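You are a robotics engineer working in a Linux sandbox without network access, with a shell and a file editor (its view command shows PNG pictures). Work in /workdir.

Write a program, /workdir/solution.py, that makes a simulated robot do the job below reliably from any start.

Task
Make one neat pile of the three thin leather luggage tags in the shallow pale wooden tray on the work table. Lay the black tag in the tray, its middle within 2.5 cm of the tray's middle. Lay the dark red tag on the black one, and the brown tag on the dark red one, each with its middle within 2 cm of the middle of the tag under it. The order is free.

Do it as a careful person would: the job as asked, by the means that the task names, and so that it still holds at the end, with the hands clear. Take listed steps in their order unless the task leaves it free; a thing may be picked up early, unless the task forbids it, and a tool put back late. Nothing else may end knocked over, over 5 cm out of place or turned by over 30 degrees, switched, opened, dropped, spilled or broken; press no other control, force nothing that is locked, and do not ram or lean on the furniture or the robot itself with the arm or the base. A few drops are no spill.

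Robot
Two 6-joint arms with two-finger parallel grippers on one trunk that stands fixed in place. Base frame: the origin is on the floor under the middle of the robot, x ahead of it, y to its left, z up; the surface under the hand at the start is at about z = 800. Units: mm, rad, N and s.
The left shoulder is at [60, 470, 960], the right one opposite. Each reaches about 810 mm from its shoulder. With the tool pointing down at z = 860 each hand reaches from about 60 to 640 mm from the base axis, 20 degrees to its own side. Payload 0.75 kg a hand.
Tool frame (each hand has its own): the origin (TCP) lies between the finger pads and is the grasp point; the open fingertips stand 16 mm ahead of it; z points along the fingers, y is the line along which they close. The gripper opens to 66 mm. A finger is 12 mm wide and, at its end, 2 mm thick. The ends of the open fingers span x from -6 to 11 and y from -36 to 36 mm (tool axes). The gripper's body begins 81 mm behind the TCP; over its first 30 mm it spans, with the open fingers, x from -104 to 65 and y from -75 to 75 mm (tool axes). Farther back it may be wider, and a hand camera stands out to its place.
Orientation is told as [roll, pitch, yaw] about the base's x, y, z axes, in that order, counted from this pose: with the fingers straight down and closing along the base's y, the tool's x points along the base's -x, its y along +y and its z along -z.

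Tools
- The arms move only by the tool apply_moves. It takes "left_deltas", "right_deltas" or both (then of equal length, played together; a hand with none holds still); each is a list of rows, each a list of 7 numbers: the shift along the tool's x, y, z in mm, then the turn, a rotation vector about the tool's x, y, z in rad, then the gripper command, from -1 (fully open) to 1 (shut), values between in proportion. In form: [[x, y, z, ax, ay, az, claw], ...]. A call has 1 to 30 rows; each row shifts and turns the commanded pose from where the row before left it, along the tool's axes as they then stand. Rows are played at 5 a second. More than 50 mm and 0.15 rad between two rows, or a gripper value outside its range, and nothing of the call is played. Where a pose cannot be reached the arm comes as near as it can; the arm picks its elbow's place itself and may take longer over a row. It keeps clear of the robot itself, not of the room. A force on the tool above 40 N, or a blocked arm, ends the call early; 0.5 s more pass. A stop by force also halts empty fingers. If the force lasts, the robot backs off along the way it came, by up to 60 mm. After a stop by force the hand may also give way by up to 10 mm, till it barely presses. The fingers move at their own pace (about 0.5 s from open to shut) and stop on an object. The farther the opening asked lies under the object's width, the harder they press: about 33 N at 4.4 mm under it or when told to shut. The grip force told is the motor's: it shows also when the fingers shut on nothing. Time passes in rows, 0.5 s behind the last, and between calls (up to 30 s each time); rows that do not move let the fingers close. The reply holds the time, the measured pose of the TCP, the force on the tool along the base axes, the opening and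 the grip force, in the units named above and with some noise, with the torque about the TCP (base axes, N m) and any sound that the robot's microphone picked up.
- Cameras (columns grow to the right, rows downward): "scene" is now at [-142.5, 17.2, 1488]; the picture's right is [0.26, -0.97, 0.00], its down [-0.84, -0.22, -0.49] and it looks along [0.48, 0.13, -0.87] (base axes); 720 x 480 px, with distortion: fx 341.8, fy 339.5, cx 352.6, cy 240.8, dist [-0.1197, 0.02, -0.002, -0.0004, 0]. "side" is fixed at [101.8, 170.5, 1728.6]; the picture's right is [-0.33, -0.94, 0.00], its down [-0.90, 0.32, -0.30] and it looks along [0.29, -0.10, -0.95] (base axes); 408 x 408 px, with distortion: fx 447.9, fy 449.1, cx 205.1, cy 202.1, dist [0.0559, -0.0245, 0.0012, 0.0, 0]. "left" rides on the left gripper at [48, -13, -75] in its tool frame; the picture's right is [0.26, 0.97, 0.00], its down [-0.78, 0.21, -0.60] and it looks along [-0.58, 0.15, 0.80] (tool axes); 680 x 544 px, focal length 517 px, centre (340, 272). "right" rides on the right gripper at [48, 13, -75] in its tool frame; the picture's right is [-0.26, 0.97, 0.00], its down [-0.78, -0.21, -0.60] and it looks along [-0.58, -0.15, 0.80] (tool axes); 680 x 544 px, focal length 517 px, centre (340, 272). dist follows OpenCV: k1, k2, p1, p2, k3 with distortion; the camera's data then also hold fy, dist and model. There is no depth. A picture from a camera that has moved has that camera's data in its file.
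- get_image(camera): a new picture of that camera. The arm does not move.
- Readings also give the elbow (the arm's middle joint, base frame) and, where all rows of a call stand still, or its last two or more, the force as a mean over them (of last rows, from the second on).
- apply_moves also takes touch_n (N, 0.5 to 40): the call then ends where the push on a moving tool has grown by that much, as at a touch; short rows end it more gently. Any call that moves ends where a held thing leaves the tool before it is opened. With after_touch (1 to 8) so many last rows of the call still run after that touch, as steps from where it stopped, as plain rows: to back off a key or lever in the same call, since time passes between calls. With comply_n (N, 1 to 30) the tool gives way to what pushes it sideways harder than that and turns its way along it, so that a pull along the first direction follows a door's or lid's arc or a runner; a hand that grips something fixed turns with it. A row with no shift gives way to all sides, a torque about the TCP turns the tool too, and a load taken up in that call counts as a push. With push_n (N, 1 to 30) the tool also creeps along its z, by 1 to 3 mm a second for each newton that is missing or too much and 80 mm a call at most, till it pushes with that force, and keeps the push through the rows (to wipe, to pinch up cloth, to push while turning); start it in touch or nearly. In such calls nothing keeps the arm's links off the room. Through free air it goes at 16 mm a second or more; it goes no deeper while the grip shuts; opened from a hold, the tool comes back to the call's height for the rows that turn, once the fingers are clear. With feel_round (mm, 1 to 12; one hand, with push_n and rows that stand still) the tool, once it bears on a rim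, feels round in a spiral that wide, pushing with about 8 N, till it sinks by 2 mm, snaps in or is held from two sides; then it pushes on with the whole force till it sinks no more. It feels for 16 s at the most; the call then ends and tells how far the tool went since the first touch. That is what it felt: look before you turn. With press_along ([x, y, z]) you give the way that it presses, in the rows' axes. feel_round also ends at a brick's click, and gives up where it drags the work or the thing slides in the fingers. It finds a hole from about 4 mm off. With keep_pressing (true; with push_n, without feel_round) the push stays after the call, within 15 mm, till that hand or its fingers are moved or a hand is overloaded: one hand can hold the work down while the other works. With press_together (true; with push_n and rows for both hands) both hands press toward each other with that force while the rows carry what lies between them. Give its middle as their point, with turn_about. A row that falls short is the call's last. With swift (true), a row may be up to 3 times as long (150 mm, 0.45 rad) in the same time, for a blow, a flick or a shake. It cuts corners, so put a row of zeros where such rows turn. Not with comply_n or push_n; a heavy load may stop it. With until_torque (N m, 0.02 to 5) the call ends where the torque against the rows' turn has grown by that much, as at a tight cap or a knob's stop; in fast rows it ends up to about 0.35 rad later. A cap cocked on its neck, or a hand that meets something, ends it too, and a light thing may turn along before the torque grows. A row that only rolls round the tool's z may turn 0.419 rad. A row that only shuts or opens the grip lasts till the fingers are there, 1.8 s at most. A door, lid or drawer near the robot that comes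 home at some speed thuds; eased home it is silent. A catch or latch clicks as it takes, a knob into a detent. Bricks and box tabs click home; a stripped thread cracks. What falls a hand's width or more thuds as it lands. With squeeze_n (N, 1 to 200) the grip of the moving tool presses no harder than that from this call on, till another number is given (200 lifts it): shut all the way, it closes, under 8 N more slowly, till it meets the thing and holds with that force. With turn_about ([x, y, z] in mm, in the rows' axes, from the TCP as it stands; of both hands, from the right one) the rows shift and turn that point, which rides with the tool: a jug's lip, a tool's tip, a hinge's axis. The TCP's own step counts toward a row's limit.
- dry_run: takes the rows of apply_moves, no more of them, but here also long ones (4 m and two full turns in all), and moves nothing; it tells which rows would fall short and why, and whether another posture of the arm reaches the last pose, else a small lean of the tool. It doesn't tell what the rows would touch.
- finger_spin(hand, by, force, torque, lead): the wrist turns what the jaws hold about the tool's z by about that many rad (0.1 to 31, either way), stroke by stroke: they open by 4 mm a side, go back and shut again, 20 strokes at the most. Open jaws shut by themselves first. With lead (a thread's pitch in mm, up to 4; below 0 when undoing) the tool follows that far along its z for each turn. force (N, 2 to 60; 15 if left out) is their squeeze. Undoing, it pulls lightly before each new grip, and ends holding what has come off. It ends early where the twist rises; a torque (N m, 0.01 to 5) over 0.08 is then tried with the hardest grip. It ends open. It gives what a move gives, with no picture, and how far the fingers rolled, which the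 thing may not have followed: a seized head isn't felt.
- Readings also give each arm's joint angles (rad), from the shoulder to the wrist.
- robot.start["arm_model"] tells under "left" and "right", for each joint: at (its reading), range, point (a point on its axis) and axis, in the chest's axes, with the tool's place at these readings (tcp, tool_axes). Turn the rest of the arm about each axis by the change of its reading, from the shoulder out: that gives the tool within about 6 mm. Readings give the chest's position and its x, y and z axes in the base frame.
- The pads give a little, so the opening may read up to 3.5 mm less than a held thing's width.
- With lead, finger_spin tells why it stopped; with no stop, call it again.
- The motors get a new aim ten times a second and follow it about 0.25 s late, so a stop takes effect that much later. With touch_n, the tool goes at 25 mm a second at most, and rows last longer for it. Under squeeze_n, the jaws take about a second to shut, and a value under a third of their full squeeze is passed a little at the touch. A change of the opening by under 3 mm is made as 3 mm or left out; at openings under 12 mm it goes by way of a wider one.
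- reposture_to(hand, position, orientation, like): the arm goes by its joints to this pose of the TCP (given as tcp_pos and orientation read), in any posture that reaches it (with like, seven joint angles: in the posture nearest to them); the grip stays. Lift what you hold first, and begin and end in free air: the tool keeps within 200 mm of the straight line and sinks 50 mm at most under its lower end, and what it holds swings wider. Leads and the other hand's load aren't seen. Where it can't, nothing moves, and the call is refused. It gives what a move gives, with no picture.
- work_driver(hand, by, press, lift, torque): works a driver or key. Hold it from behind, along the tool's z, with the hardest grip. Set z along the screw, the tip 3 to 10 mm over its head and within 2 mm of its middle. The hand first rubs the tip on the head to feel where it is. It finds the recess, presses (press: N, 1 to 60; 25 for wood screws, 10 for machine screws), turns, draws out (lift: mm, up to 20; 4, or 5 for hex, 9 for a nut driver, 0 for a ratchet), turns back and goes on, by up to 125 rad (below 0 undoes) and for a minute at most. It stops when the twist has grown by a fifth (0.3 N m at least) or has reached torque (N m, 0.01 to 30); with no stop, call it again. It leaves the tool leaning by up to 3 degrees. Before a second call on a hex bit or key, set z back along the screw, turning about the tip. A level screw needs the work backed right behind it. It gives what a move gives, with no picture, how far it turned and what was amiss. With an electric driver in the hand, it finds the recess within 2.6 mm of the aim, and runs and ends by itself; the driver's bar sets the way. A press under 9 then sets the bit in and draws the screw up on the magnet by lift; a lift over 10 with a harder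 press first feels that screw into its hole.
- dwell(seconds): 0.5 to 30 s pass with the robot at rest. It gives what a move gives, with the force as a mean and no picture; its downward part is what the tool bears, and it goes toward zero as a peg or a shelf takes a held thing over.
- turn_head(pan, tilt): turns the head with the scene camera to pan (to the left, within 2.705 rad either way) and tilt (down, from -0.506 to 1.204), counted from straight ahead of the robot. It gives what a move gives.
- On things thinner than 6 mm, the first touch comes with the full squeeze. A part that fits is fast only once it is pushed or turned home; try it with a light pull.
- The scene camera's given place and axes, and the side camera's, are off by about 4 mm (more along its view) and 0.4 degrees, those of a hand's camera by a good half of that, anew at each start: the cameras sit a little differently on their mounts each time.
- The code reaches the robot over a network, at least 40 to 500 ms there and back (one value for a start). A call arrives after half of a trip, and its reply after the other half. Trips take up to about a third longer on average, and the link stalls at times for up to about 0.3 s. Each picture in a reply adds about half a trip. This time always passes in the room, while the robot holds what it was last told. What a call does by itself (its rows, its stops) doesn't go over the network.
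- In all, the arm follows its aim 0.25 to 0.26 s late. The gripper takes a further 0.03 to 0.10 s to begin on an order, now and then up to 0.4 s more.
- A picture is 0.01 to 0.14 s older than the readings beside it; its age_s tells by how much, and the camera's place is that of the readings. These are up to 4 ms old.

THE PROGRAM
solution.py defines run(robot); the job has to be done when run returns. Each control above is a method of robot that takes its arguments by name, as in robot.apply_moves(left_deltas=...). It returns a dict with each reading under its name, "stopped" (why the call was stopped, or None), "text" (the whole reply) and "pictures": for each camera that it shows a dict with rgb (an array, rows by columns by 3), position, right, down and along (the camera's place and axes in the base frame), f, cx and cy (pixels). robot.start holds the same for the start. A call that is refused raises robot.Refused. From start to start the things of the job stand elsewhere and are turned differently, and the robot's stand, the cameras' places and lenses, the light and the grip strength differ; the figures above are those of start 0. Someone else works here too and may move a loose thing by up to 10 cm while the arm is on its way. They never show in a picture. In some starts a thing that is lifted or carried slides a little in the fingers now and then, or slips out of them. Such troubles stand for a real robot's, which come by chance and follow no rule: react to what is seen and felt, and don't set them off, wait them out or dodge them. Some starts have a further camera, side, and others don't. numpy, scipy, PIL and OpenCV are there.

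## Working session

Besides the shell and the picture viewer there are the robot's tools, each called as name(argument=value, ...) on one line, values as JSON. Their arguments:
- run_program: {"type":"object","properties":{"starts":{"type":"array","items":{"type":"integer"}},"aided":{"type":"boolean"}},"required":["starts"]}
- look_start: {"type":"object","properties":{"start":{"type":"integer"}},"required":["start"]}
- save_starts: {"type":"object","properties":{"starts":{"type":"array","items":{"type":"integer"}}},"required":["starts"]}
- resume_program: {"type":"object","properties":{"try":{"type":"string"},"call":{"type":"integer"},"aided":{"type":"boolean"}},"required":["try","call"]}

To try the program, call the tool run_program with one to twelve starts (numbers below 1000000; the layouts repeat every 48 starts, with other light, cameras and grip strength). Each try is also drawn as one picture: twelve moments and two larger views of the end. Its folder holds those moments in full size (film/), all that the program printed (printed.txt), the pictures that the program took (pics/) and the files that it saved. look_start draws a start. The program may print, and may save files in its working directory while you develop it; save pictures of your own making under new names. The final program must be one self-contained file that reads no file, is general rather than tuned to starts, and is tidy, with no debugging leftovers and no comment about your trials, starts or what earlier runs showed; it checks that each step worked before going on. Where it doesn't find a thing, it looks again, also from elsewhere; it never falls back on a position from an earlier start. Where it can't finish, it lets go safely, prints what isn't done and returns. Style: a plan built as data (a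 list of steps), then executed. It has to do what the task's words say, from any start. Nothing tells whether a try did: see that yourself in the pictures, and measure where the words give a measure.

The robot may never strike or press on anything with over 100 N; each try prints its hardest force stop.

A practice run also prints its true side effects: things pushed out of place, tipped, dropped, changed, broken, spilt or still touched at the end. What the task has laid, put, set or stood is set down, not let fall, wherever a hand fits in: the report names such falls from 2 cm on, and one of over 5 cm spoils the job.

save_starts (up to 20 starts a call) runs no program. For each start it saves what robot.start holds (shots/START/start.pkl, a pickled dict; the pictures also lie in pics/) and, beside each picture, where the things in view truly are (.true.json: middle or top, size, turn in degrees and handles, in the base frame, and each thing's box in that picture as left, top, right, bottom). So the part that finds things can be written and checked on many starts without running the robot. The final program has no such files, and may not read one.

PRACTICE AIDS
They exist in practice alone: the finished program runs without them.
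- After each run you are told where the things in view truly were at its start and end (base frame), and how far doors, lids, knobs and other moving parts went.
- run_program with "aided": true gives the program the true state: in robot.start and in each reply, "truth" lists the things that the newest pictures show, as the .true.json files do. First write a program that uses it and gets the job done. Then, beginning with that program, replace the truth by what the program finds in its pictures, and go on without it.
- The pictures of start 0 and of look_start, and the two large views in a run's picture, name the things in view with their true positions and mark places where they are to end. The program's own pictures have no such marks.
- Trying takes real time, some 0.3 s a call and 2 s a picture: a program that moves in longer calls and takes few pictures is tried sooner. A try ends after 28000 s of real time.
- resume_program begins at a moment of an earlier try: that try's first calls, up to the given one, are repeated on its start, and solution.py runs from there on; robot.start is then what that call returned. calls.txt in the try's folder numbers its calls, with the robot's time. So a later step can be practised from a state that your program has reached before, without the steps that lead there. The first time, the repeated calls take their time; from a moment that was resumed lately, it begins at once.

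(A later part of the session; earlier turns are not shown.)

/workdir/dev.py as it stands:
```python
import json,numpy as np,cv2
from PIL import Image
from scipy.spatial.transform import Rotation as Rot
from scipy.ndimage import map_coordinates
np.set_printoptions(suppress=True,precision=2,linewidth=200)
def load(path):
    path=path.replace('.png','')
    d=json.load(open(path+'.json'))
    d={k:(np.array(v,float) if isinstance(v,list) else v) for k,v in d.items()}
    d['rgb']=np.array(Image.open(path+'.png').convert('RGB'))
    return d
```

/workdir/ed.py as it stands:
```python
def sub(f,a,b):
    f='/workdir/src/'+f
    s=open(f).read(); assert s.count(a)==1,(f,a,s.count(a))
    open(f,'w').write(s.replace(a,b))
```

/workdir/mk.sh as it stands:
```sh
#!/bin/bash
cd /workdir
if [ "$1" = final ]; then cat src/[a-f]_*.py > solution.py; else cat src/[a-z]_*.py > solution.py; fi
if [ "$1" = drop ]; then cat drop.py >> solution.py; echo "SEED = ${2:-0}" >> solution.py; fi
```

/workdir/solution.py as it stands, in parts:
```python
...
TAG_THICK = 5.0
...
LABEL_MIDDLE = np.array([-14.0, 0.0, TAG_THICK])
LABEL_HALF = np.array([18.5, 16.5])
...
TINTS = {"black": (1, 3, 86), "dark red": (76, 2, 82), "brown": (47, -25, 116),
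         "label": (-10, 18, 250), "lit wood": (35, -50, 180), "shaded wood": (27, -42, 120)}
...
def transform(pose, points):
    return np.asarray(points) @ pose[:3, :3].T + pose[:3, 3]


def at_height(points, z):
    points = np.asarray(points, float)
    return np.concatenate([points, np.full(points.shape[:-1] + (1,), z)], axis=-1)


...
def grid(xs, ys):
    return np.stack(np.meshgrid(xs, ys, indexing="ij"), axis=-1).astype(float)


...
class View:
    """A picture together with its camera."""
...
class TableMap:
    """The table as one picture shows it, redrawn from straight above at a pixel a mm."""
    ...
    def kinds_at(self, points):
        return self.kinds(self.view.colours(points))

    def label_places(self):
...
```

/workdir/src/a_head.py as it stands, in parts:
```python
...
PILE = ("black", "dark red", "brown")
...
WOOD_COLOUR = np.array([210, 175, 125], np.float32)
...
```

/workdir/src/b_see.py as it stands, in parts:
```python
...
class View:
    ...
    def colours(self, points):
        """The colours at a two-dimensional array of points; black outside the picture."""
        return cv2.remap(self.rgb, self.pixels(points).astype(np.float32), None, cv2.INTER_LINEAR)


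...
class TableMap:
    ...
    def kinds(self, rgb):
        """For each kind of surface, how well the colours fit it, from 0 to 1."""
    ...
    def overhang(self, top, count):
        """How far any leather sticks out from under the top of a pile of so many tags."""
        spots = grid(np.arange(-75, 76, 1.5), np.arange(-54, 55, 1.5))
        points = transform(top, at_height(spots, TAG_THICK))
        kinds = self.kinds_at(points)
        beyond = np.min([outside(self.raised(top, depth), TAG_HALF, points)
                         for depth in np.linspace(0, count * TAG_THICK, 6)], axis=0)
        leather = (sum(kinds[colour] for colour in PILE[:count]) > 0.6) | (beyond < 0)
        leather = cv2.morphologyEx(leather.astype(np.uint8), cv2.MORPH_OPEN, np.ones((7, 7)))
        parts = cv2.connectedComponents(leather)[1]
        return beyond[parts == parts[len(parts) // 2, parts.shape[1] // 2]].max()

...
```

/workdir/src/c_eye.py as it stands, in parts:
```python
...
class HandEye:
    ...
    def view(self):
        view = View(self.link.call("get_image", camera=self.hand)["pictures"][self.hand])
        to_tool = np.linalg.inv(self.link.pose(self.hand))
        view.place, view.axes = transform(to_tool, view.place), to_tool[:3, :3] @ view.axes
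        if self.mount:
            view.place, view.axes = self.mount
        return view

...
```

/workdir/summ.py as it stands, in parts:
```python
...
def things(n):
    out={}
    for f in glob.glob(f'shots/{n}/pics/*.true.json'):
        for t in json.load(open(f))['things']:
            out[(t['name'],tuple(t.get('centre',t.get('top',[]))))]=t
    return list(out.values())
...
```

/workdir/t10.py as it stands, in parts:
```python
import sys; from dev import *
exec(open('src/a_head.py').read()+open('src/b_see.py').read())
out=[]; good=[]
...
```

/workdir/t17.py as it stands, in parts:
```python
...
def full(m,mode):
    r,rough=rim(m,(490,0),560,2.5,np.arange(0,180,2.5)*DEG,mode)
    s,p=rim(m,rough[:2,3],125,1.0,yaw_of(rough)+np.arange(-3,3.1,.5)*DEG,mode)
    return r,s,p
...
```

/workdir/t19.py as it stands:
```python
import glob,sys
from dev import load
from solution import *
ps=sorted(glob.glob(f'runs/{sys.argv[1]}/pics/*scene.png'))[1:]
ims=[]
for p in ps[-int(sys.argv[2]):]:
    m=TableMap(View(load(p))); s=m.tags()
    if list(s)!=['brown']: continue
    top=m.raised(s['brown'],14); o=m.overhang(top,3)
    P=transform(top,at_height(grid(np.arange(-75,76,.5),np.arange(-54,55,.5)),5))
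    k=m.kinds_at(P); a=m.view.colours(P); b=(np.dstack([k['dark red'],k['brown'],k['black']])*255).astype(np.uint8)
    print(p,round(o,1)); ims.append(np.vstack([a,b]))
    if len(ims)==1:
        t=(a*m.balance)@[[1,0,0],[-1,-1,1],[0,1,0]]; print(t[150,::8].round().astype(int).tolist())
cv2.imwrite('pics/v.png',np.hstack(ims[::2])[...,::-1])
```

View /workdir/pics/v.png

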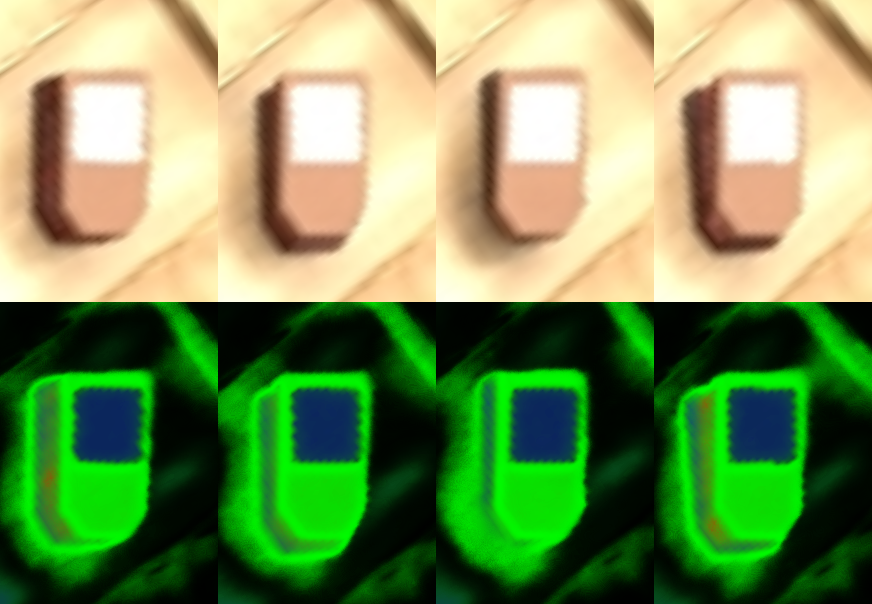

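```bash
cd /workdir && python - <<'E'
from ed import sub
sub('b_see.py','''        leather = (sum(kinds[colour] for colour in PILE[:count]) > 0.6) | (beyond < 0)
''','''        dark = (self.view.colours(points) * self.balance)[..., 1] < WOOD_COLOUR[1] / 2
        leather = (sum(kinds[colour] for colour in PILE[:count - 1]) > 0.5) | dark | (beyond < 0)
''')
E
./mk.sh; python t19.py 012_start61 20 | grep png; cat summ.py | head -12; ls shots | tr '\n' ' '
```

```text
runs/012_start61/pics/425_scene.png 1.2
runs/012_start61/pics/426_scene.png 1.2
runs/012_start61/pics/497_scene.png 0.1
runs/012_start61/pics/498_scene.png 0.1
runs/012_start61/pics/570_scene.png -0.0
runs/012_start61/pics/571_scene.png -0.0
runs/012_start61/pics/642_scene.png 2.1
runs/012_start61/pics/643_scene.png 2.1
import pickle,json,glob,sys,os
import numpy as np
def things(n):
    out={}
    for f in glob.glob(f'shots/{n}/pics/*.true.json'):
        for t in json.load(open(f))['things']:
            out[(t['name'],tuple(t.get('centre',t.get('top',[]))))]=t
    return list(out.values())
if __name__=='__main__':
  for n in sorted(int(x) for x in os.listdir('shots')):
    s=pickle.load(open(f'shots/{n}/start.pkl','rb'))
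    print(n,list(s['pictures']),s['left_tcp_pos'],s['left_orientation'],s['right_tcp_pos'],s['right_orientation'],s['head pan, tilt'],s['chest position'],s['pictures']['scene']['position'],s['pictures']['scene']['f'],s['pictures']['scene']['rgb'].shape,s['pictures']['left']['f'])
0 1 10 11 12 13 14 15 16 17 18 19 2 3 4 5 6 7 8 9 
```

save_starts(starts=[96,97,98,99,100,101,102,103,104,105,106,107,108,109,110,111,112,113,114,115])

```text
shots/96: start.pkl, pics/000_scene.true.json, pics/000_right.true.json, pics/000_left.true.json, pics/000_side.true.json
shots/97: start.pkl, pics/000_scene.true.json, pics/000_right.true.json, pics/000_left.true.json, pics/000_side.true.json
shots/98: start.pkl, pics/000_scene.true.json, pics/000_right.true.json, pics/000_left.true.json, pics/000_side.true.json
shots/99: start.pkl, pics/000_scene.true.json, pics/000_right.true.json, pics/000_left.true.json, pics/000_side.true.json
shots/100: start.pkl, pics/000_scene.true.json, pics/000_right.true.json, pics/000_left.true.json, pics/000_side.true.json
shots/101: start.pkl, pics/000_scene.true.json, pics/000_right.true.json, pics/000_left.true.json, pics/000_side.true.json
shots/102: start.pkl, pics/000_scene.true.json, pics/000_right.true.json, pics/000_left.true.json, pics/000_side.true.json
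shots/103: start.pkl, pics/000_scene.true.json, pics/000_right.true.json, pics/000_left.true.json, pics/000_side.true.json
shots/104: start.pkl, pics/000_scene.true.json, pics/000_right.true.json, pics/000_left.true.json, pics/000_side.true.json
shots/105: start.pkl, pics/000_scene.true.json, pics/000_right.true.json, pics/000_left.true.json, pics/000_side.true.json
shots/106: start.pkl, pics/000_scene.true.json, pics/000_right.true.json, pics/000_left.true.json, pics/000_side.true.json
shots/107: start.pkl, pics/000_scene.true.json, pics/000_right.true.json, pics/000_left.true.json, pics/000_side.true.json
shots/108: start.pkl, pics/000_scene.true.json, pics/000_right.true.json, pics/000_left.true.json, pics/000_side.true.json
shots/109: start.pkl, pics/000_scene.true.json, pics/000_right.true.json, pics/000_left.true.json, pics/000_side.true.json
shots/110: start.pkl, pics/000_scene.true.json, pics/000_right.true.json, pics/000_left.true.json, pics/000_side.true.json
shots/111: start.pkl, pics/000_scene.true.json, pics/000_right.true.json, pics/000_left.true.json, pics/000_side.true.json
shots/112: start.pkl, pics/000_scene.true.json, pics/000_right.true.json, pics/000_left.true.json, pics/000_side.true.json
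shots/113: start.pkl, pics/000_scene.true.json, pics/000_right.true.json, pics/000_left.true.json, pics/000_side.true.json
shots/114: start.pkl, pics/000_scene.true.json, pics/000_right.true.json, pics/000_left.true.json, pics/000_side.true.json
shots/115: start.pkl, pics/000_scene.true.json, pics/000_right.true.json, pics/000_left.true.json, pics/000_side.true.json
```

```bash
cd /workdir && cat > t20.py <<'E'
# colour / detection margins on every start picture and first survey picture
import glob,sys,os,re,json
from dev import load
from summ import things
from solution import *
from multiprocessing import Pool
def truth(n):
    T=json.load(open(f'shots/{n%48}/pics/000_scene.true.json'))['things']
    tags=[t for t in T if t['name']=='leather luggage tag']; tr=[t for t in things(n%48) if t['name']=='leather tag tray'][0]
    if len(tags)<3: tags=[t for t in things(n%48) if t['name']=='leather luggage tag']
    return [np.array(t['centre'][:2]) for t in tags],np.array(tr['centre'][:2])
def one(p):
    cv2.setNumThreads(1)
    n=int(re.search(r'(?:start|shots/)(\d+)',p)[1]); T,tr=truth(n)
    m=TableMap(View(load(p))); s=m.tags(); out=[]
    spots = grid(np.arange(-41, 42, 2), np.arange(-21, 22, 2)).reshape(-1, 2)
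    leather = ((np.abs(spots - LABEL_MIDDLE[:2]) > LABEL_HALF + 2).any(axis=1) & (spots[:, 0] + 1.4 * np.abs(spots[:, 1]) < 58))
    spots = at_height(spots[leather], TAG_THICK / 2)
    label = LABEL_MIDDLE + at_height(grid(np.arange(-14, 15, 2), np.arange(-12, 13, 2)), 0)
    for c,t in zip(PILE,T):
        if c not in s: out.append((c,'miss')); continue
        k=m.kinds_at(transform(s[c],spots)[None])
        white, dark = (m.view.colours(transform(s[c], x)).min(axis=-1) for x in (label, spots[None]))
        out.append((c,round(float(np.linalg.norm(s[c][:2,3]-t))),round(float(k[c].mean()),2),round(np.percentile(white, 10)/np.percentile(dark, 85),2)))
    return p,out
ps=glob.glob('runs/0[01][0-9]_*/pics/005_scene.png') if sys.argv[1]=='runs' else glob.glob(f'shots/*/pics/000_{sys.argv[1]}.png')
with Pool(4) as P: R=P.map(one,sorted(ps))
for p,o in R:
    bad=[x for x in o if x[1]=='miss' or x[1]>25 or x[2]<0.6 or x[3]<1.65]
    if bad: print(p.split('/')[1],*[' '.join(map(str,b)) for b in bad],sep=' | ')
print(len(R))
E
python t20.py runs; python t20.py scene
```

```text
004_start0 | dark red 3 0.55 2.14
005_start0 | dark red 3 0.56 2.15
011_start48 | black miss | dark red 3 0.52 1.77
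012_start50 | dark red 7 0.48 1.84
012_start61 | black 2 0.52 1.98
34
0 | dark red 4 0.58 2.21
100 | dark red miss
109 | brown miss
114 | black miss
4 | dark red miss
96 | dark red 10 0.45 2.2
97 | dark red 5 0.59 2.6
40
```

```bash
cd /workdir && cat > t21.py <<'E'
import sys,re,json
from dev import load
from solution import *
from summ import things
ims=[]
for p in sys.argv[1:]:
    n=int(re.search(r'(?:start|shots/)(\d+)',p)[1])
    T=[t for t in json.load(open(f'shots/{n%48}/pics/000_scene.true.json'))['things'] if t['name']=='leather luggage tag']
    if len(T)<3: T=[t for t in things(n%48) if t['name']=='leather luggage tag']
    m=TableMap(View(load(p))); row=[]; txt=[]
    for t in T:
        P=at_height(grid(np.arange(-40,40,.6),np.arange(-60,60,.6))+t['centre'][:2],805); a=m.view.colours(P); row.append(a[::-1,::-1])
        pl=[q for q in m.label_places() if np.linalg.norm(q-t['centre'][:2]-(0,14))<25]
        if pl:
            c=m.view.colours(at_height(grid(np.arange(-8,9,2),np.arange(-45,-28,2))+pl[0],805)).mean((0,1)); txt.append(((c*m.balance)@[[1,0,0],[-1,-1,1],[0,1,0]]).round().astype(int).tolist())
        else: txt.append(None)
    ims.append(np.vstack(row)); print(p.split('/')[1],(WOOD_COLOUR/m.balance).round(),txt)
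cv2.imwrite('pics/v.png',np.hstack(ims)[...,::-1])
E
python t21.py runs/011_start48/pics/005_scene.png runs/012_start50/pics/005_scene.png runs/012_start61/pics/005_scene.png shots/{100,109,114,96}/pics/000_scene.png; ./lg2 011_start48 0 10
```

```text
011_start48 [254. 206. 141.] [[19, -10, 118], [88, -9, 116], [69, -35, 125]]
012_start50 [249. 218. 155.] [[9, -7, 96], [77, -9, 104], [53, -31, 130]]
012_start61 [255. 235. 167.] [[21, -6, 97], [92, -6, 92], [68, -29, 126]]
100 [208. 170. 119.] [[6, -2, 90], None, [48, -27, 101]]
109 [251. 214. 156.] [[9, -4, 97], [78, -5, 88], None]
114 [240. 217. 166.] [[21, -14, 103], [96, -11, 75], [66, -36, 131]]
96 [242. 193. 134.] [[6, -4, 88], [52, -4, 79], [46, -26, 121]]
      [1] truth tag[289, 129, 802] 180 t0 tray[516, 116, 806] -95 t0 tag[518, -72, 802] 180 t0 tag[455, 328, 802] 180 t0
[9] survey tray [517 117 800] [85] bla[293 131 800] [-90] | dar[522 -70 800] [-88] | bro[459 330 800] [-90] 0
[9] STEP pick black left end0 lean20 short9 
```

View /workdir/pics/v.png

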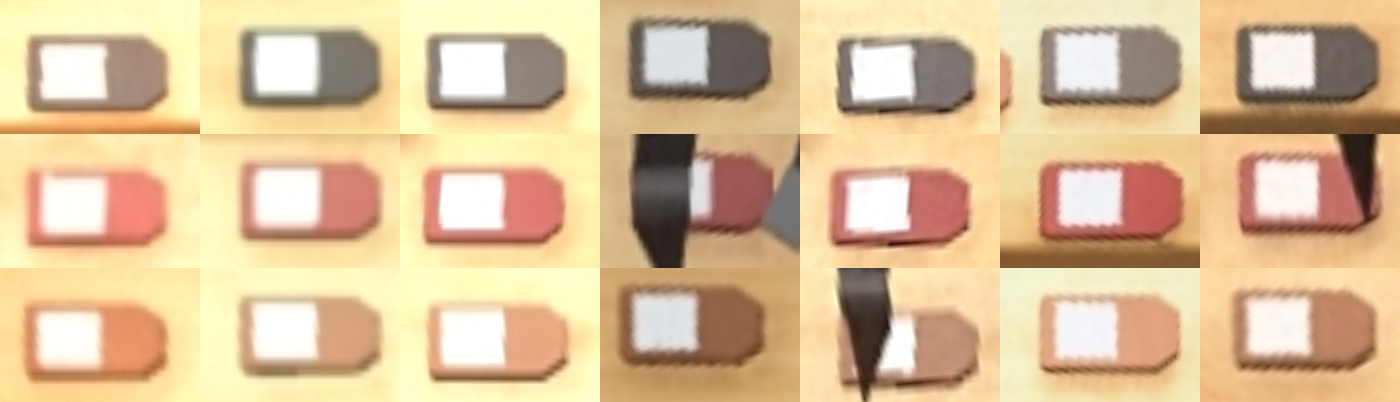

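```bash
cd /workdir && cat > t22.py <<'E'
import sys,re,json,glob,pickle
from dev import load
from solution import *
from summ import things
from multiprocessing import Pool
def one(p):
    n=int(re.search(r'(?:start|shots/)(\d+)',p)[1])
    T=[t for t in json.load(open(f'shots/{n%48}/pics/000_scene.true.json'))['things'] if t['name']=='leather luggage tag']
    if len(T)<3: return []
    m=TableMap(View(load(p))); out=[]; L=m.label_places()
    for k,t in enumerate(T):
        pl=[q for q in L if np.linalg.norm(q-t['centre'][:2]-(0,14))<25]
        if pl:
            f=lambda xs,ys: m.view.colours(at_height(grid(xs,ys)+pl[0],805)).reshape(-1,3)
            c=f(np.arange(-8,9,2),np.arange(-45,-28,2))
            if c.std(0).max()>9: continue
            out.append((p,k,c.mean(0),np.median(f(np.arange(-8,9,2),np.arange(-8,9,2)),0),np.median(f(np.r_[35:60:3],np.arange(-60,40,4)),0),WOOD_COLOUR/m.balance))
    return out
ps=glob.glob('runs/0[01][0-9]_*/pics/005_scene.png')+glob.glob('runs/0[01][0-9]_*/pics/000_s*.png')+glob.glob('shots/*/pics/000_s*.png')
with Pool(4) as P: R=sum(P.map(one,sorted(ps)),[])
pickle.dump(R,open('pics/col.pkl','wb'))
im=np.full((420,1260,3),255,np.uint8)
for p,k,c,l,w,g in R:
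    t=(c*WOOD_COLOUR/g)@[[1,0,0],[-1,-1,1],[0,1,0]]; col=[(0,0,0),(0,0,255),(0,140,200)][k]; th=-1 if 'scene' in p else 1
    cv2.circle(im,(int(60+3*t[0]),int(100-5*t[1])),3,col,th)
    cv2.circle(im,(int(480+3*t[0]),int(480-2.5*t[2])),3,col,th)
    u=(c*WOOD_COLOUR/w)@[[1,0,0],[-1,-1,1],[0,1,0]]; cv2.circle(im,(int(900+3*u[0]),int(100-5*u[1])),3,col,th)
    t=(w*WOOD_COLOUR/g)@[[1,0,0],[-1,-1,1],[0,1,0]]; cv2.circle(im,(int(60+3*t[0]),int(100-5*t[1])),2,(0,180,0),th); cv2.circle(im,(int(480+3*t[0]),int(480-2.5*t[2])),2,(0,180,0),th)
for t in TINTS.values():
    cv2.drawMarker(im,(int(60+3*t[0]),int(100-5*t[1])),(255,0,0),0,16,2); cv2.drawMarker(im,(int(480+3*t[0]),int(480-2.5*t[2])),(255,0,0),0,16,2)
cv2.imwrite('pics/v.png',im)
for k in range(3):
    t=np.array([(c*WOOD_COLOUR/g)@[[1,0,0],[-1,-1,1],[0,1,0]] for p,kk,c,l,w,g in R if kk==k]); print(len(t),np.percentile(t,[0,5,50,95,100],axis=0).round().T.tolist())
E
python t22.py
```

```text
187 [[-3.0, -2.0, 1.0, 11.0, 22.0], [-14.0, -5.0, 4.0, 9.0, 12.0], [66.0, 74.0, 85.0, 100.0, 118.0]]
181 [[68.0, 70.0, 81.0, 90.0, 108.0], [-11.0, -6.0, 3.0, 6.0, 7.0], [54.0, 67.0, 80.0, 93.0, 116.0]]
177 [[39.0, 43.0, 50.0, 61.0, 76.0], [-39.0, -34.0, -27.0, -21.0, -19.0], [97.0, 100.0, 119.0, 138.0, 154.0]]
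```

View /workdir/pics/v.png

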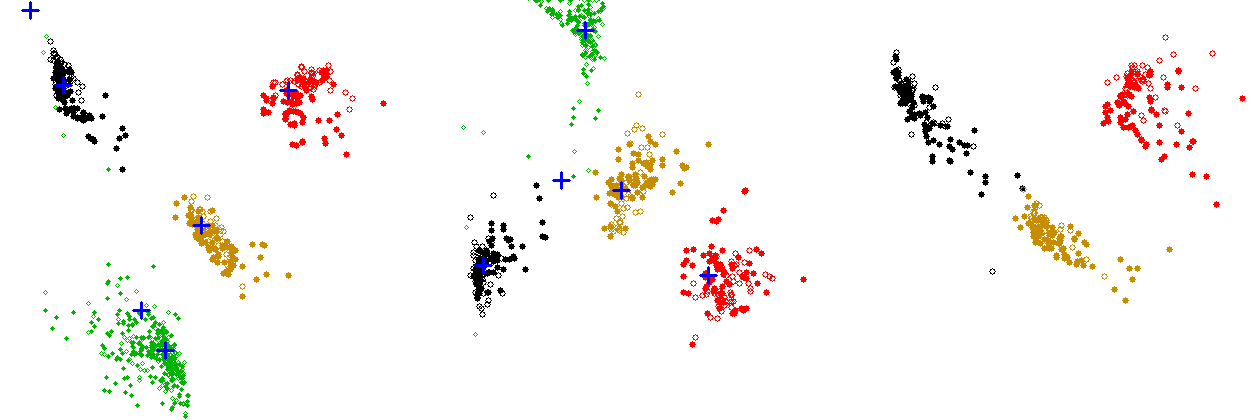

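```bash
cd /workdir && cat src/a_head.py && cat src/b_see.py
```

```text
"""Pile the black, the dark red and the brown luggage tag in the wooden tray.

The head camera surveys the table and a plan, a list of steps, is made from what it shows.
Each step checks its own result; when one fails, the table is surveyed and planned anew.
The fine work is guided by the hand cameras, which read a tag's pose from its white label.

Lengths are in mm and poses are 4 x 4 matrices. A tag's frame has its origin in the middle
of its underside, x toward its pointed end and z up.
"""
from collections import namedtuple
from contextlib import suppress
from itertools import islice, product, takewhile
from operator import itemgetter

import cv2
import numpy as np
from scipy.ndimage import map_coordinates
from scipy.optimize import least_squares, linprog
from scipy.spatial.transform import Rotation

DEG = np.pi / 180
HANDS = ("left", "right")
PILE = ("black", "dark red", "brown")

TABLE_Z = 800.0
TRAY_HALF = np.array([100.0, 65.0])
TRAY_RIM, TRAY_FLOOR, TRAY_WALL = 12.0, 4.0, 4.0
TAG_HALF = np.array([42.0, 22.0])
TAG_THICK = 5.0
TAG_OUTLINE = np.array([[-42, -22], [28, -22], [42, -12], [42, 12], [28, 22], [-42, 22]], float)
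LABEL_MIDDLE = np.array([-14.0, 0.0, TAG_THICK])
LABEL_HALF = np.array([18.5, 16.5])
SQUARE = np.array([[-1, -1], [1, -1], [1, 1], [-1, 1]], float)
LABEL = LABEL_MIDDLE + np.c_[SQUARE * LABEL_HALF, np.zeros(4)]

# A hand's frame has the tool's axes; its origin lies between the fingertips' camera-side
# corners, which are the lowest points of a hand that leans.
TCP_TO_HAND = np.array([8.0, 0.0, 16.0])
POINTING_DOWN = np.diag([-1.0, 1.0, -1.0, 1.0])
FINGER_OUTLINE = np.array([[2.8, 37.1, -10], [0, 33.2, 0], [-10, 33.1, 0], [-11.8, 33.2, -10]])
BODY_CORNERS = np.array([[57, -75, -97], [57, 75, -97]], float)
WIDE_OPEN, PICK_OPENING, RELEASE_OPENING, SLIDE_OPENING = 66.0, 56.0, 50.0, 16.0
SQUEEZE = 20.0
LEANS = np.array([20, 26, 32, 37, 42, 46]) * DEG
CARRY_HEIGHT = 32.0
NEAT, CENTRED = 10.0, 15.0
MOST_PLANS = 25

# Red minus green, blue minus green and green, in a picture balanced to give the table this colour.
WOOD_COLOUR = np.array([210, 175, 125], np.float32)
TINTS = {"black": (1, 3, 86), "dark red": (76, 2, 82), "brown": (47, -25, 116),
         "label": (-10, 18, 250), "lit wood": (35, -50, 180), "shaded wood": (27, -42, 120)}
TINT_SPREAD = np.array([10, 8, 30], np.float32)

# A grip holds a tag by its long edges: the hand faces along the tag (end 0) or against it
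# (end pi), leans forward to reach farther, and takes hold that far short of the middle.
# To slide a tag the fingertips press on its top, and the hand may face any way.
Grip = namedtuple("Grip", "hand end lean short")
Step = namedtuple("Step", "action colour grip goal", defaults=(None, None))


class Setback(Exception):
    """A step did not do what it should."""


# ------------------------------------------------------------------ geometry

def frame(place=(0, 0, 0), turn=(0, 0, 0)):
    pose = np.eye(4)
    pose[:3, :3] = cv2.Rodrigues(np.array(turn, float))[0]
    pose[:3, 3] = place
    return pose


def flat(xy, z, yaw):
    return frame((xy[0], xy[1], z), (0, 0, yaw))


def yaw_of(pose):
    return np.arctan2(pose[1, 0], pose[0, 0])


def wrap(angle):
    return (angle + np.pi) % (2 * np.pi) - np.pi


def transform(pose, points):
    return np.asarray(points) @ pose[:3, :3].T + pose[:3, 3]


def at_height(points, z):
    points = np.asarray(points, float)
    return np.concatenate([points, np.full(points.shape[:-1] + (1,), z)], axis=-1)


def difference(a, b):
    """The shift and the turn, along the outer axes, that lead from pose a to pose b."""
    turn = Rotation.from_matrix(b[:3, :3] @ a[:3, :3].T).as_rotvec()
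    return np.r_[b[:3, 3] - a[:3, 3], turn]


def changed(pose, change):
    result = frame(turn=change[3:]) @ pose
    result[:3, 3] = pose[:3, 3] + change[:3]
    return result


def apart(a, b):
    return np.linalg.norm(a[:2, 3] - b[:2, 3])


def grid(xs, ys):
    return np.stack(np.meshgrid(xs, ys, indexing="ij"), axis=-1).astype(float)


def outside(pose, half, points):
    """How far points lie outside a rectangle, seen from above; below zero inside it."""
    c, s = np.cos(yaw_of(pose)), np.sin(yaw_of(pose))
    over = np.abs((np.asarray(points)[..., :2] - pose[:2, 3]) @ [[c, -s], [s, c]]) - half
    return np.linalg.norm(np.maximum(over, 0), axis=-1) + np.minimum(over.max(axis=-1), 0)


def lifted(pose, height):
    return frame((0, 0, height)) @ pose


def at_level(pose, z):
    return lifted(pose, z - pose[2, 3])


def backed(hand, distance):
    """A hand's pose drawn back level, against the way it faces."""
    ahead = np.cross(hand[:3, 1], (0, 0, 1))
    return frame(-distance * ahead / np.linalg.norm(ahead)) @ hand


def holding(tag, grip):
    """The pose of the hand that has this grip on the tag."""
    return (tag @ frame(turn=(0, 0, grip.end)) @ frame((-grip.short, 0, 0), (0, -grip.lean, 0))
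            @ POINTING_DOWN)


def between(start, goal, stride, turn):
    """Poses along the straight way from start to goal, the goal included."""
    change = difference(start, goal)
    count = int(max(np.linalg.norm(change[:3]) / stride, np.linalg.norm(change[3:]) / turn)) + 1
    return [changed(start, change * (k + 1) / count) for k in range(count)]


def border(tag):
    corners = at_height(TAG_OUTLINE, 0)
    return transform(tag, np.linspace(corners, np.roll(corners, 1, axis=0), 12).reshape(-1, 3))


def overlap(tag, other, margin=1.0):
    return outside(other, TAG_HALF, border(tag)).min() < margin


def in_tray(tag, tray):
    return outside(tray, TRAY_HALF, border(tag)).max() < 0


def on_wood(tag):
    """Whether a tag lies flat on the table or on the tray's floor."""
    return border(tag)[:, 2].max() < TABLE_Z + TRAY_FLOOR + 0.5


def ground(tray, tags, points):
    """The height, at each point, of the table, the tray or the uppermost of these tags."""
    out = outside(tray, TRAY_HALF, points)
    heights = TABLE_Z + np.select([out > 0, out > -TRAY_WALL], [0, TRAY_RIM], TRAY_FLOOR)
    for tag in tags:
        top = tag[2, 3] + TAG_THICK - (points[..., :2] - tag[:2, 3]) @ tag[:2, 2] / tag[2, 2]
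        heights = np.where(outside(tag, TAG_HALF, points) < 0, np.maximum(heights, top), heights)
    return heights


def resting(tag, tray, tags):
    """The tag at the height and tilt at which the table, the tray and these tags bear it."""
    level = flat(tag[:2, 3], 0, yaw_of(tag))
    spots = grid(np.linspace(-40, 38, 27), np.linspace(-20, 20, 15)).reshape(-1, 2)
    heights = ground(tray, tags, transform(level, at_height(spots, 0)))
    rise, tilt, z = linprog([0, 0, 1], -at_height(spots, 1), -heights, bounds=(None, None)).x
    return level @ frame((0, 0, z), np.arctan([tilt, -rise, 0]))


# ------------------------------------------------------------------ pictures

class View:
    """A picture together with its camera."""

    def __init__(self, picture):
        self.rgb = picture["rgb"]
        self.place = np.array(picture["position"], float)
        self.axes = np.array([picture["right"], picture["down"], picture["along"]], float).T
        self.focal = np.array([picture["f"], picture.get("fy", picture["f"])])
        self.centre = np.array([picture["cx"], picture["cy"]]) - 0.5
        self.lens = np.array(picture.get("dist", np.zeros(5)), float)

    def pixels(self, points):
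        local = (points - self.place) @ self.axes
        depth = np.maximum(local[..., 2], 1e-3)
        x, y = np.clip(local[..., 0] / depth, -2, 2), np.clip(local[..., 1] / depth, -2, 2)
        k1, k2, p1, p2, k3 = self.lens
        r = x * x + y * y
        gain = 1 + r * (k1 + r * (k2 + r * k3))
        bent = np.stack([x * gain + 2 * p1 * x * y + p2 * (r + 2 * x * x),
                         y * gain + 2 * p2 * x * y + p1 * (r + 2 * y * y)], axis=-1)
        return np.where(r[..., None] < 2.5, bent * self.focal + self.centre, -1000.0)

    def colours(self, points):
        """The colours at a two-dimensional array of points; black outside the picture."""
        return cv2.remap(self.rgb, self.pixels(points).astype(np.float32), None, cv2.INTER_LINEAR)


def bright_patches(rgb):
    """The outlines of all patches that are whiter than what surrounds them."""
    white = cv2.GaussianBlur(rgb.min(axis=2), (0, 0), 1)
    brightest = cv2.dilate(white, np.ones((17, 17)))
    for level in (0.5 * brightest, 0.7 * brightest, *range(30, 250, 15)):
        mask = (white > level).astype(np.uint8)
        for outline in cv2.findContours(mask, cv2.RETR_LIST, cv2.CHAIN_APPROX_NONE)[0]:
            if len(outline) > 60 and cv2.contourArea(outline, True) < -400:
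                yield outline


class TableMap:
    """The table as one picture shows it, redrawn from straight above at a pixel a mm."""

    CORNER = np.array([130, -560])
    POINTS = grid(np.arange(680), np.arange(1120)) + CORNER

    def __init__(self, view):
        self.view = view
        self.rgb = view.colours(at_height(self.POINTS, TABLE_Z + TAG_THICK))
        some = self.rgb[::6, ::6]
        hue, saturation, value = cv2.split(cv2.cvtColor(some, cv2.COLOR_RGB2HSV))
        wooden = (hue > 11) & (hue < 31) & (saturation > 45) & (value > 100)
        self.balance = WOOD_COLOUR / np.median(some[wooden], axis=0) if wooden.any() else 1.0

    def kinds(self, rgb):
        """For each kind of surface, how well the colours fit it, from 0 to 1."""
        tints = (rgb * self.balance) @ [[1, 0, 0], [-1, -1, 1], [0, 1, 0]]
        weights = {kind: (1 + (((tints - tint) / TINT_SPREAD) ** 2).sum(axis=-1)) ** -2
                   for kind, tint in TINTS.items()}
        total = sum(weights.values())
        weights["wood"] = weights["lit wood"] + weights["shaded wood"]
        return {kind: weight / total for kind, weight in weights.items()}

    def kinds_at(self, points):
        return self.kinds(self.view.colours(points))

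    def label_places(self):
        groups = []
        for outline in bright_patches(self.rgb):
            (column, row), sides, _ = cv2.minAreaRect(outline)
            filled = cv2.contourArea(outline) / (sides[0] * sides[1])
            if 25 < min(sides) and max(sides) < 48 and filled > 0.8:
                place = self.CORNER + (row, column)
                near = [group for group in groups if np.linalg.norm(group[0] - place) < 10]
                if near:
                    near[0].append(place)
                else:
                    groups.append([place])
        return [np.median(group, axis=0) for group in groups]

    def tags(self):
        """The tags whose labels show, by colour, each taken to lie on the table."""
        spots = grid(np.arange(-41, 42, 2), np.arange(-21, 22, 2)).reshape(-1, 2)
        leather = ((np.abs(spots - LABEL_MIDDLE[:2]) > LABEL_HALF + 2).any(axis=1)
                   & (spots[:, 0] + 1.4 * np.abs(spots[:, 1]) < 58))
        spots = at_height(spots[leather], TAG_THICK / 2)
        best = {}
        for place in self.label_places():
            poses = [flat(place, TABLE_Z + TAG_THICK, yaw) @ frame(-LABEL_MIDDLE)
                     for yaw in np.arange(0, 360, 1.5) * DEG]
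            kinds = self.kinds_at(np.array([transform(pose, spots) for pose in poses]))
            fits = np.array([kinds[colour].mean(axis=1) for colour in PILE])
            index = fits.max(axis=1).argmax()
            pose = poses[(fits[index] + fits.sum(axis=0)).argmax()]
            if fits.max() > best.get(PILE[index], (0.45,))[0] and self.stands_out(pose, spots):
                best[PILE[index]] = fits.max(), pose
        return {colour: pose for colour, (_, pose) in best.items()}

    def stands_out(self, tag, leather):
        """Whether the whole label is whiter than the leather, and wood lies round the tag."""
        label = LABEL_MIDDLE + at_height(grid(np.arange(-14, 15, 2), np.arange(-12, 13, 2)), 0)
        white, dark = (self.view.colours(transform(tag, spots)).min(axis=-1)
                       for spots in (label, leather[None]))
        around = transform(tag, at_height(grid(np.arange(-63, 64, 3), np.arange(-42, 43, 3)), 0))
        wood = self.kinds_at(around)["wood"][outside(tag, TAG_HALF, around) > 8].mean()
        return np.percentile(white, 10) > 1.5 * np.percentile(dark, 85) and wood > 0.33

    def raised(self, tag, height):
        """Where a tag that was taken to lie on the table is, if it lies that much higher."""
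        sight = self.view.place - tag[:3, 3]
        return frame(sight * height / sight[2]) @ tag

    def overhang(self, top, count):
        """How far any leather sticks out from under the top of a pile of so many tags."""
        spots = grid(np.arange(-75, 76, 1.5), np.arange(-54, 55, 1.5))
        points = transform(top, at_height(spots, TAG_THICK))
        kinds = self.kinds_at(points)
        beyond = np.min([outside(self.raised(top, depth), TAG_HALF, points)
                         for depth in np.linspace(0, count * TAG_THICK, 6)], axis=0)
        dark = (self.view.colours(points) * self.balance)[..., 1] < WOOD_COLOUR[1] / 2
        leather = (sum(kinds[colour] for colour in PILE[:count - 1]) > 0.5) | dark | (beyond < 0)
        leather = cv2.morphologyEx(leather.astype(np.uint8), cv2.MORPH_OPEN, np.ones((7, 7)))
        parts = cv2.connectedComponents(leather)[1]
        return beyond[parts == parts[len(parts) // 2, parts.shape[1] // 2]].max()

    def bare(self, cell):
        """A grid of places, and whether wood shows at each."""
        wooden = self.kinds(cv2.blur(self.rgb, (cell, cell))[::cell, ::cell])["wood"] > 0.3
        return self.POINTS[::cell, ::cell], cv2.medianBlur(wooden.astype(np.uint8), 3) > 0

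    def tray(self):
        """The tray's pose: where thin lines in the wood form a rectangle of its size."""
        def clearness(straight, power, hidden):
            return -1 / (straight / (power + 0.015 ** 2) + 0.02 + 0.1 * hidden)

        def strength(straight, _, hidden):
            return np.log(np.sqrt(straight) + 0.002 + 0.004 * hidden)

        score, rough = self.best_rim((400, 0), 560, 2.5, np.arange(0, 180, 2.5) * DEG, clearness)
        if score < -4.8:
            return None
        yaws = yaw_of(rough) + np.arange(-4, 4.1, 0.5) * DEG
        return self.best_rim(rough[:2, 3], 130, 1.0, yaws, strength)[1]

    def thin_lines(self, places, cell):
        """The strength of thin lines on a grid of places at the rim's height, and where wood shows."""
        rgb = self.view.colours(at_height(places, TABLE_Z + 0.6 * TRAY_RIM)).astype(np.float32)
        wooden = self.kinds(cv2.GaussianBlur(rgb, (0, 0), 3 / cell))["wood"] > 0.5
        size = 2 * round(5 / cell) + 1
        wooden = cv2.erode(wooden.astype(np.float32), np.ones((size, size)))
        shade = np.log(rgb.sum(axis=2) + 30)
        lines = wooden * (cv2.GaussianBlur(shade, (0, 0), 1.2 / cell)
                          - cv2.GaussianBlur(shade, (0, 0), 3.0 / cell))
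        return lines, wooden

    def rim_likeness(self, other, tray):
        """How alike, up to 1, the tray's rim looks in two maps, give or take a few mm."""
        places = grid(np.arange(-135, 136), np.arange(-135, 136)) + tray[:2, 3]
        (lines, wooden), (other_lines, other_wooden) = (table.thin_lines(places, 1) for table in (self, other))
        rim = np.abs(outside(tray, TRAY_HALF - 2, places)) < 8
        shown = (rim * wooden * other_wooden)[6:-6, 6:-6]
        if shown.sum() < rim.sum() / 6:
            return 1.0
        return np.nanmax(cv2.matchTemplate(other_lines, lines[6:-6, 6:-6], cv2.TM_CCORR_NORMED, mask=shown))

    def best_rim(self, middle, radius, cell, yaws, rating):
        """The best mean rating that eight pieces of the rim get near a place, and the pose."""
        steps = np.arange(-radius, radius + cell / 2, cell)
        lines, wooden = self.thin_lines(grid(steps, steps) + middle, cell)
        too_far = np.linalg.norm(grid(steps, steps), axis=-1) > radius - TRAY_HALF[0] - 10
        centre = (len(steps) - 1) / 2
        half = np.round((TRAY_HALF - 2) / cell).astype(int)
        found = []
        for yaw in yaws:
            turning = cv2.getRotationMatrix2D((centre, centre), -yaw / DEG, 1)
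            turned = cv2.warpAffine(np.dstack([lines, lines ** 2, wooden]), turning, lines.shape)
            score = np.where(too_far, -np.inf, 0)
            for axis in (0, 1):
                image = turned.transpose(1, 0, 2) if axis else turned
                along, power, shown = cv2.split(cv2.blur(image, (int(0.8 * half[1 - axis]) | 1, 1)))
                straight, power = (cv2.GaussianBlur(layer, (1, 0), sigmaX=0, sigmaY=2.5 / cell)
                                   for layer in (along ** 2, power))
                ratings = rating(straight, power, 1 - shown)
                for shift in SQUARE.astype(int) * (half[axis], half[1 - axis] // 2):
                    piece = np.roll(ratings, shift, (0, 1))
                    score += (piece.T if axis else piece) / 8
            i, j = np.unravel_index(score.argmax(), score.shape)
            found.append((score[i, j], flat(middle, TABLE_Z, yaw) @ frame((steps[i], steps[j], 0))))
        return max(found, key=itemgetter(0))
```

```bash
cd /workdir && cat mk.sh t20.py t22.py t19.py t15.py ed.py; ls
```

```text
#!/bin/bash
cd /workdir
if [ "$1" = final ]; then cat src/[a-f]_*.py > solution.py; else cat src/[a-z]_*.py > solution.py; fi
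if [ "$1" = drop ]; then cat drop.py >> solution.py; echo "SEED = ${2:-0}" >> solution.py; fi
# colour / detection margins on every start picture and first survey picture
import glob,sys,os,re,json
from dev import load
from summ import things
from solution import *
from multiprocessing import Pool
def truth(n):
    T=json.load(open(f'shots/{n%48}/pics/000_scene.true.json'))['things']
    tags=[t for t in T if t['name']=='leather luggage tag']; tr=[t for t in things(n%48) if t['name']=='leather tag tray'][0]
    if len(tags)<3: tags=[t for t in things(n%48) if t['name']=='leather luggage tag']
    return [np.array(t['centre'][:2]) for t in tags],np.array(tr['centre'][:2])
def one(p):
    cv2.setNumThreads(1)
    n=int(re.search(r'(?:start|shots/)(\d+)',p)[1]); T,tr=truth(n)
    m=TableMap(View(load(p))); s=m.tags(); out=[]
    spots = grid(np.arange(-41, 42, 2), np.arange(-21, 22, 2)).reshape(-1, 2)
    leather = ((np.abs(spots - LABEL_MIDDLE[:2]) > LABEL_HALF + 2).any(axis=1) & (spots[:, 0] + 1.4 * np.abs(spots[:, 1]) < 58))
    spots = at_height(spots[leather], TAG_THICK / 2)
    label = LABEL_MIDDLE + at_height(grid(np.arange(-14, 15, 2), np.arange(-12, 13, 2)), 0)
    for c,t in zip(PILE,T):
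        if c not in s: out.append((c,'miss')); continue
        k=m.kinds_at(transform(s[c],spots)[None])
        white, dark = (m.view.colours(transform(s[c], x)).min(axis=-1) for x in (label, spots[None]))
        out.append((c,round(float(np.linalg.norm(s[c][:2,3]-t))),round(float(k[c].mean()),2),round(np.percentile(white, 10)/np.percentile(dark, 85),2)))
    return p,out
ps=glob.glob('runs/0[01][0-9]_*/pics/005_scene.png') if sys.argv[1]=='runs' else glob.glob(f'shots/*/pics/000_{sys.argv[1]}.png')
with Pool(4) as P: R=P.map(one,sorted(ps))
for p,o in R:
    bad=[x for x in o if x[1]=='miss' or x[1]>25 or x[2]<0.6 or x[3]<1.65]
    if bad: print(p.split('/')[1],*[' '.join(map(str,b)) for b in bad],sep=' | ')
print(len(R))
import sys,re,json,glob,pickle
from dev import load
from solution import *
from summ import things
from multiprocessing import Pool
def one(p):
    n=int(re.search(r'(?:start|shots/)(\d+)',p)[1])
    T=[t for t in json.load(open(f'shots/{n%48}/pics/000_scene.true.json'))['things'] if t['name']=='leather luggage tag']
    if len(T)<3: return []
    m=TableMap(View(load(p))); out=[]; L=m.label_places()
    for k,t in enumerate(T):
        pl=[q for q in L if np.linalg.norm(q-t['centre'][:2]-(0,14))<25]
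        if pl:
            f=lambda xs,ys: m.view.colours(at_height(grid(xs,ys)+pl[0],805)).reshape(-1,3)
            c=f(np.arange(-8,9,2),np.arange(-45,-28,2))
            if c.std(0).max()>9: continue
            out.append((p,k,c.mean(0),np.median(f(np.arange(-8,9,2),np.arange(-8,9,2)),0),np.median(f(np.r_[35:60:3],np.arange(-60,40,4)),0),WOOD_COLOUR/m.balance))
    return out
ps=glob.glob('runs/0[01][0-9]_*/pics/005_scene.png')+glob.glob('runs/0[01][0-9]_*/pics/000_s*.png')+glob.glob('shots/*/pics/000_s*.png')
with Pool(4) as P: R=sum(P.map(one,sorted(ps)),[])
pickle.dump(R,open('pics/col.pkl','wb'))
im=np.full((420,1260,3),255,np.uint8)
for p,k,c,l,w,g in R:
    t=(c*WOOD_COLOUR/g)@[[1,0,0],[-1,-1,1],[0,1,0]]; col=[(0,0,0),(0,0,255),(0,140,200)][k]; th=-1 if 'scene' in p else 1
    cv2.circle(im,(int(60+3*t[0]),int(100-5*t[1])),3,col,th)
    cv2.circle(im,(int(480+3*t[0]),int(480-2.5*t[2])),3,col,th)
    u=(c*WOOD_COLOUR/w)@[[1,0,0],[-1,-1,1],[0,1,0]]; cv2.circle(im,(int(900+3*u[0]),int(100-5*u[1])),3,col,th)
    t=(w*WOOD_COLOUR/g)@[[1,0,0],[-1,-1,1],[0,1,0]]; cv2.circle(im,(int(60+3*t[0]),int(100-5*t[1])),2,(0,180,0),th); cv2.circle(im,(int(480+3*t[0]),int(480-2.5*t[2])),2,(0,180,0),th)
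for t in TINTS.values():
    cv2.drawMarker(im,(int(60+3*t[0]),int(100-5*t[1])),(255,0,0),0,16,2); cv2.drawMarker(im,(int(480+3*t[0]),int(480-2.5*t[2])),(255,0,0),0,16,2)
cv2.imwrite('pics/v.png',im)
for k in range(3):
    t=np.array([(c*WOOD_COLOUR/g)@[[1,0,0],[-1,-1,1],[0,1,0]] for p,kk,c,l,w,g in R if kk==k]); print(len(t),np.percentile(t,[0,5,50,95,100],axis=0).round().T.tolist())
import glob,sys
from dev import load
from solution import *
ps=sorted(glob.glob(f'runs/{sys.argv[1]}/pics/*scene.png'))[1:]
ims=[]
for p in ps[-int(sys.argv[2]):]:
    m=TableMap(View(load(p))); s=m.tags()
    if list(s)!=['brown']: continue
    top=m.raised(s['brown'],14); o=m.overhang(top,3)
    P=transform(top,at_height(grid(np.arange(-75,76,.5),np.arange(-54,55,.5)),5))
    k=m.kinds_at(P); a=m.view.colours(P); b=(np.dstack([k['dark red'],k['brown'],k['black']])*255).astype(np.uint8)
    print(p,round(o,1)); ims.append(np.vstack([a,b]))
    if len(ims)==1:
        t=(a*m.balance)@[[1,0,0],[-1,-1,1],[0,1,0]]; print(t[150,::8].round().astype(int).tolist())
cv2.imwrite('pics/v.png',np.hstack(ims[::2])[...,::-1])
import glob,re,sys
from dev import load
from solution import *
from multiprocessing import Pool
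f0=TableMap.best_rim
def f1(s,*a):
    r=f0(s,*a)
    if a[1]>200: s.rough=r
    return r
TableMap.best_rim=f1
def one(r):
    cv2.setNumThreads(1)
    p0=r+'/pics/005_scene.png'
    m0=TableMap(View(load(p0))); tray=m0.tray()
    d=load(p0); v=View(d); poly=v.pixels(transform(tray,at_height(SQUARE*(TRAY_HALF+15),6))).astype(np.int32)
    mask=cv2.fillPoly(np.zeros(d['rgb'].shape[:2],np.uint8),[poly],1); d['rgb']=cv2.inpaint(d['rgb'],mask,3,cv2.INPAINT_TELEA)
    m1=TableMap(View(d)); m1.tray()
    d=load(p0); poly=v.pixels(transform(tray@frame((-96,0,0),(0,0,1.3)),at_height(SQUARE*TAG_HALF,12))).astype(np.int32)
    cv2.fillPoly(d['rgb'],[poly],(50,50,50)); m2=TableMap(View(d)); m2.tray()
    return f"{r[5:]} {tray[:2,3].round()} true {m0.rough[0]:.1f} covered {m2.rough[0]:.1f} {apart(m2.rough[1],tray):.0f} false {m1.rough[0]:.1f} {m1.rough[1][:2,3].round()}"
with Pool(4) as P:
    for l in P.map(one,sorted(sum((glob.glob(f'runs/{a}_*') for a in sys.argv[1:]),[]))): print(l)
def sub(f,a,b):
    f='/workdir/src/'+f
    s=open(f).read(); assert s.count(a)==1,(f,a,s.count(a))
    open(f,'w').write(s.replace(a,b))
dev.py
drop.py
ed.py
exp1.py
exp2.py
kin.py
lg
lg2
log.txt
mk.sh
mont.py
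pics
runs
shots
solution.py
src
start0
summ.py
t1.py
t10.py
t11.py
t12.py
t13.py
t14.py
t15.py
t16.py
t17.py
t18.py
t19.py
t2.py
t20.py
t21.py
t22.py
t3.py
t4.py
t5.py
t6.py
t7.py
t8.py
t9.py
```

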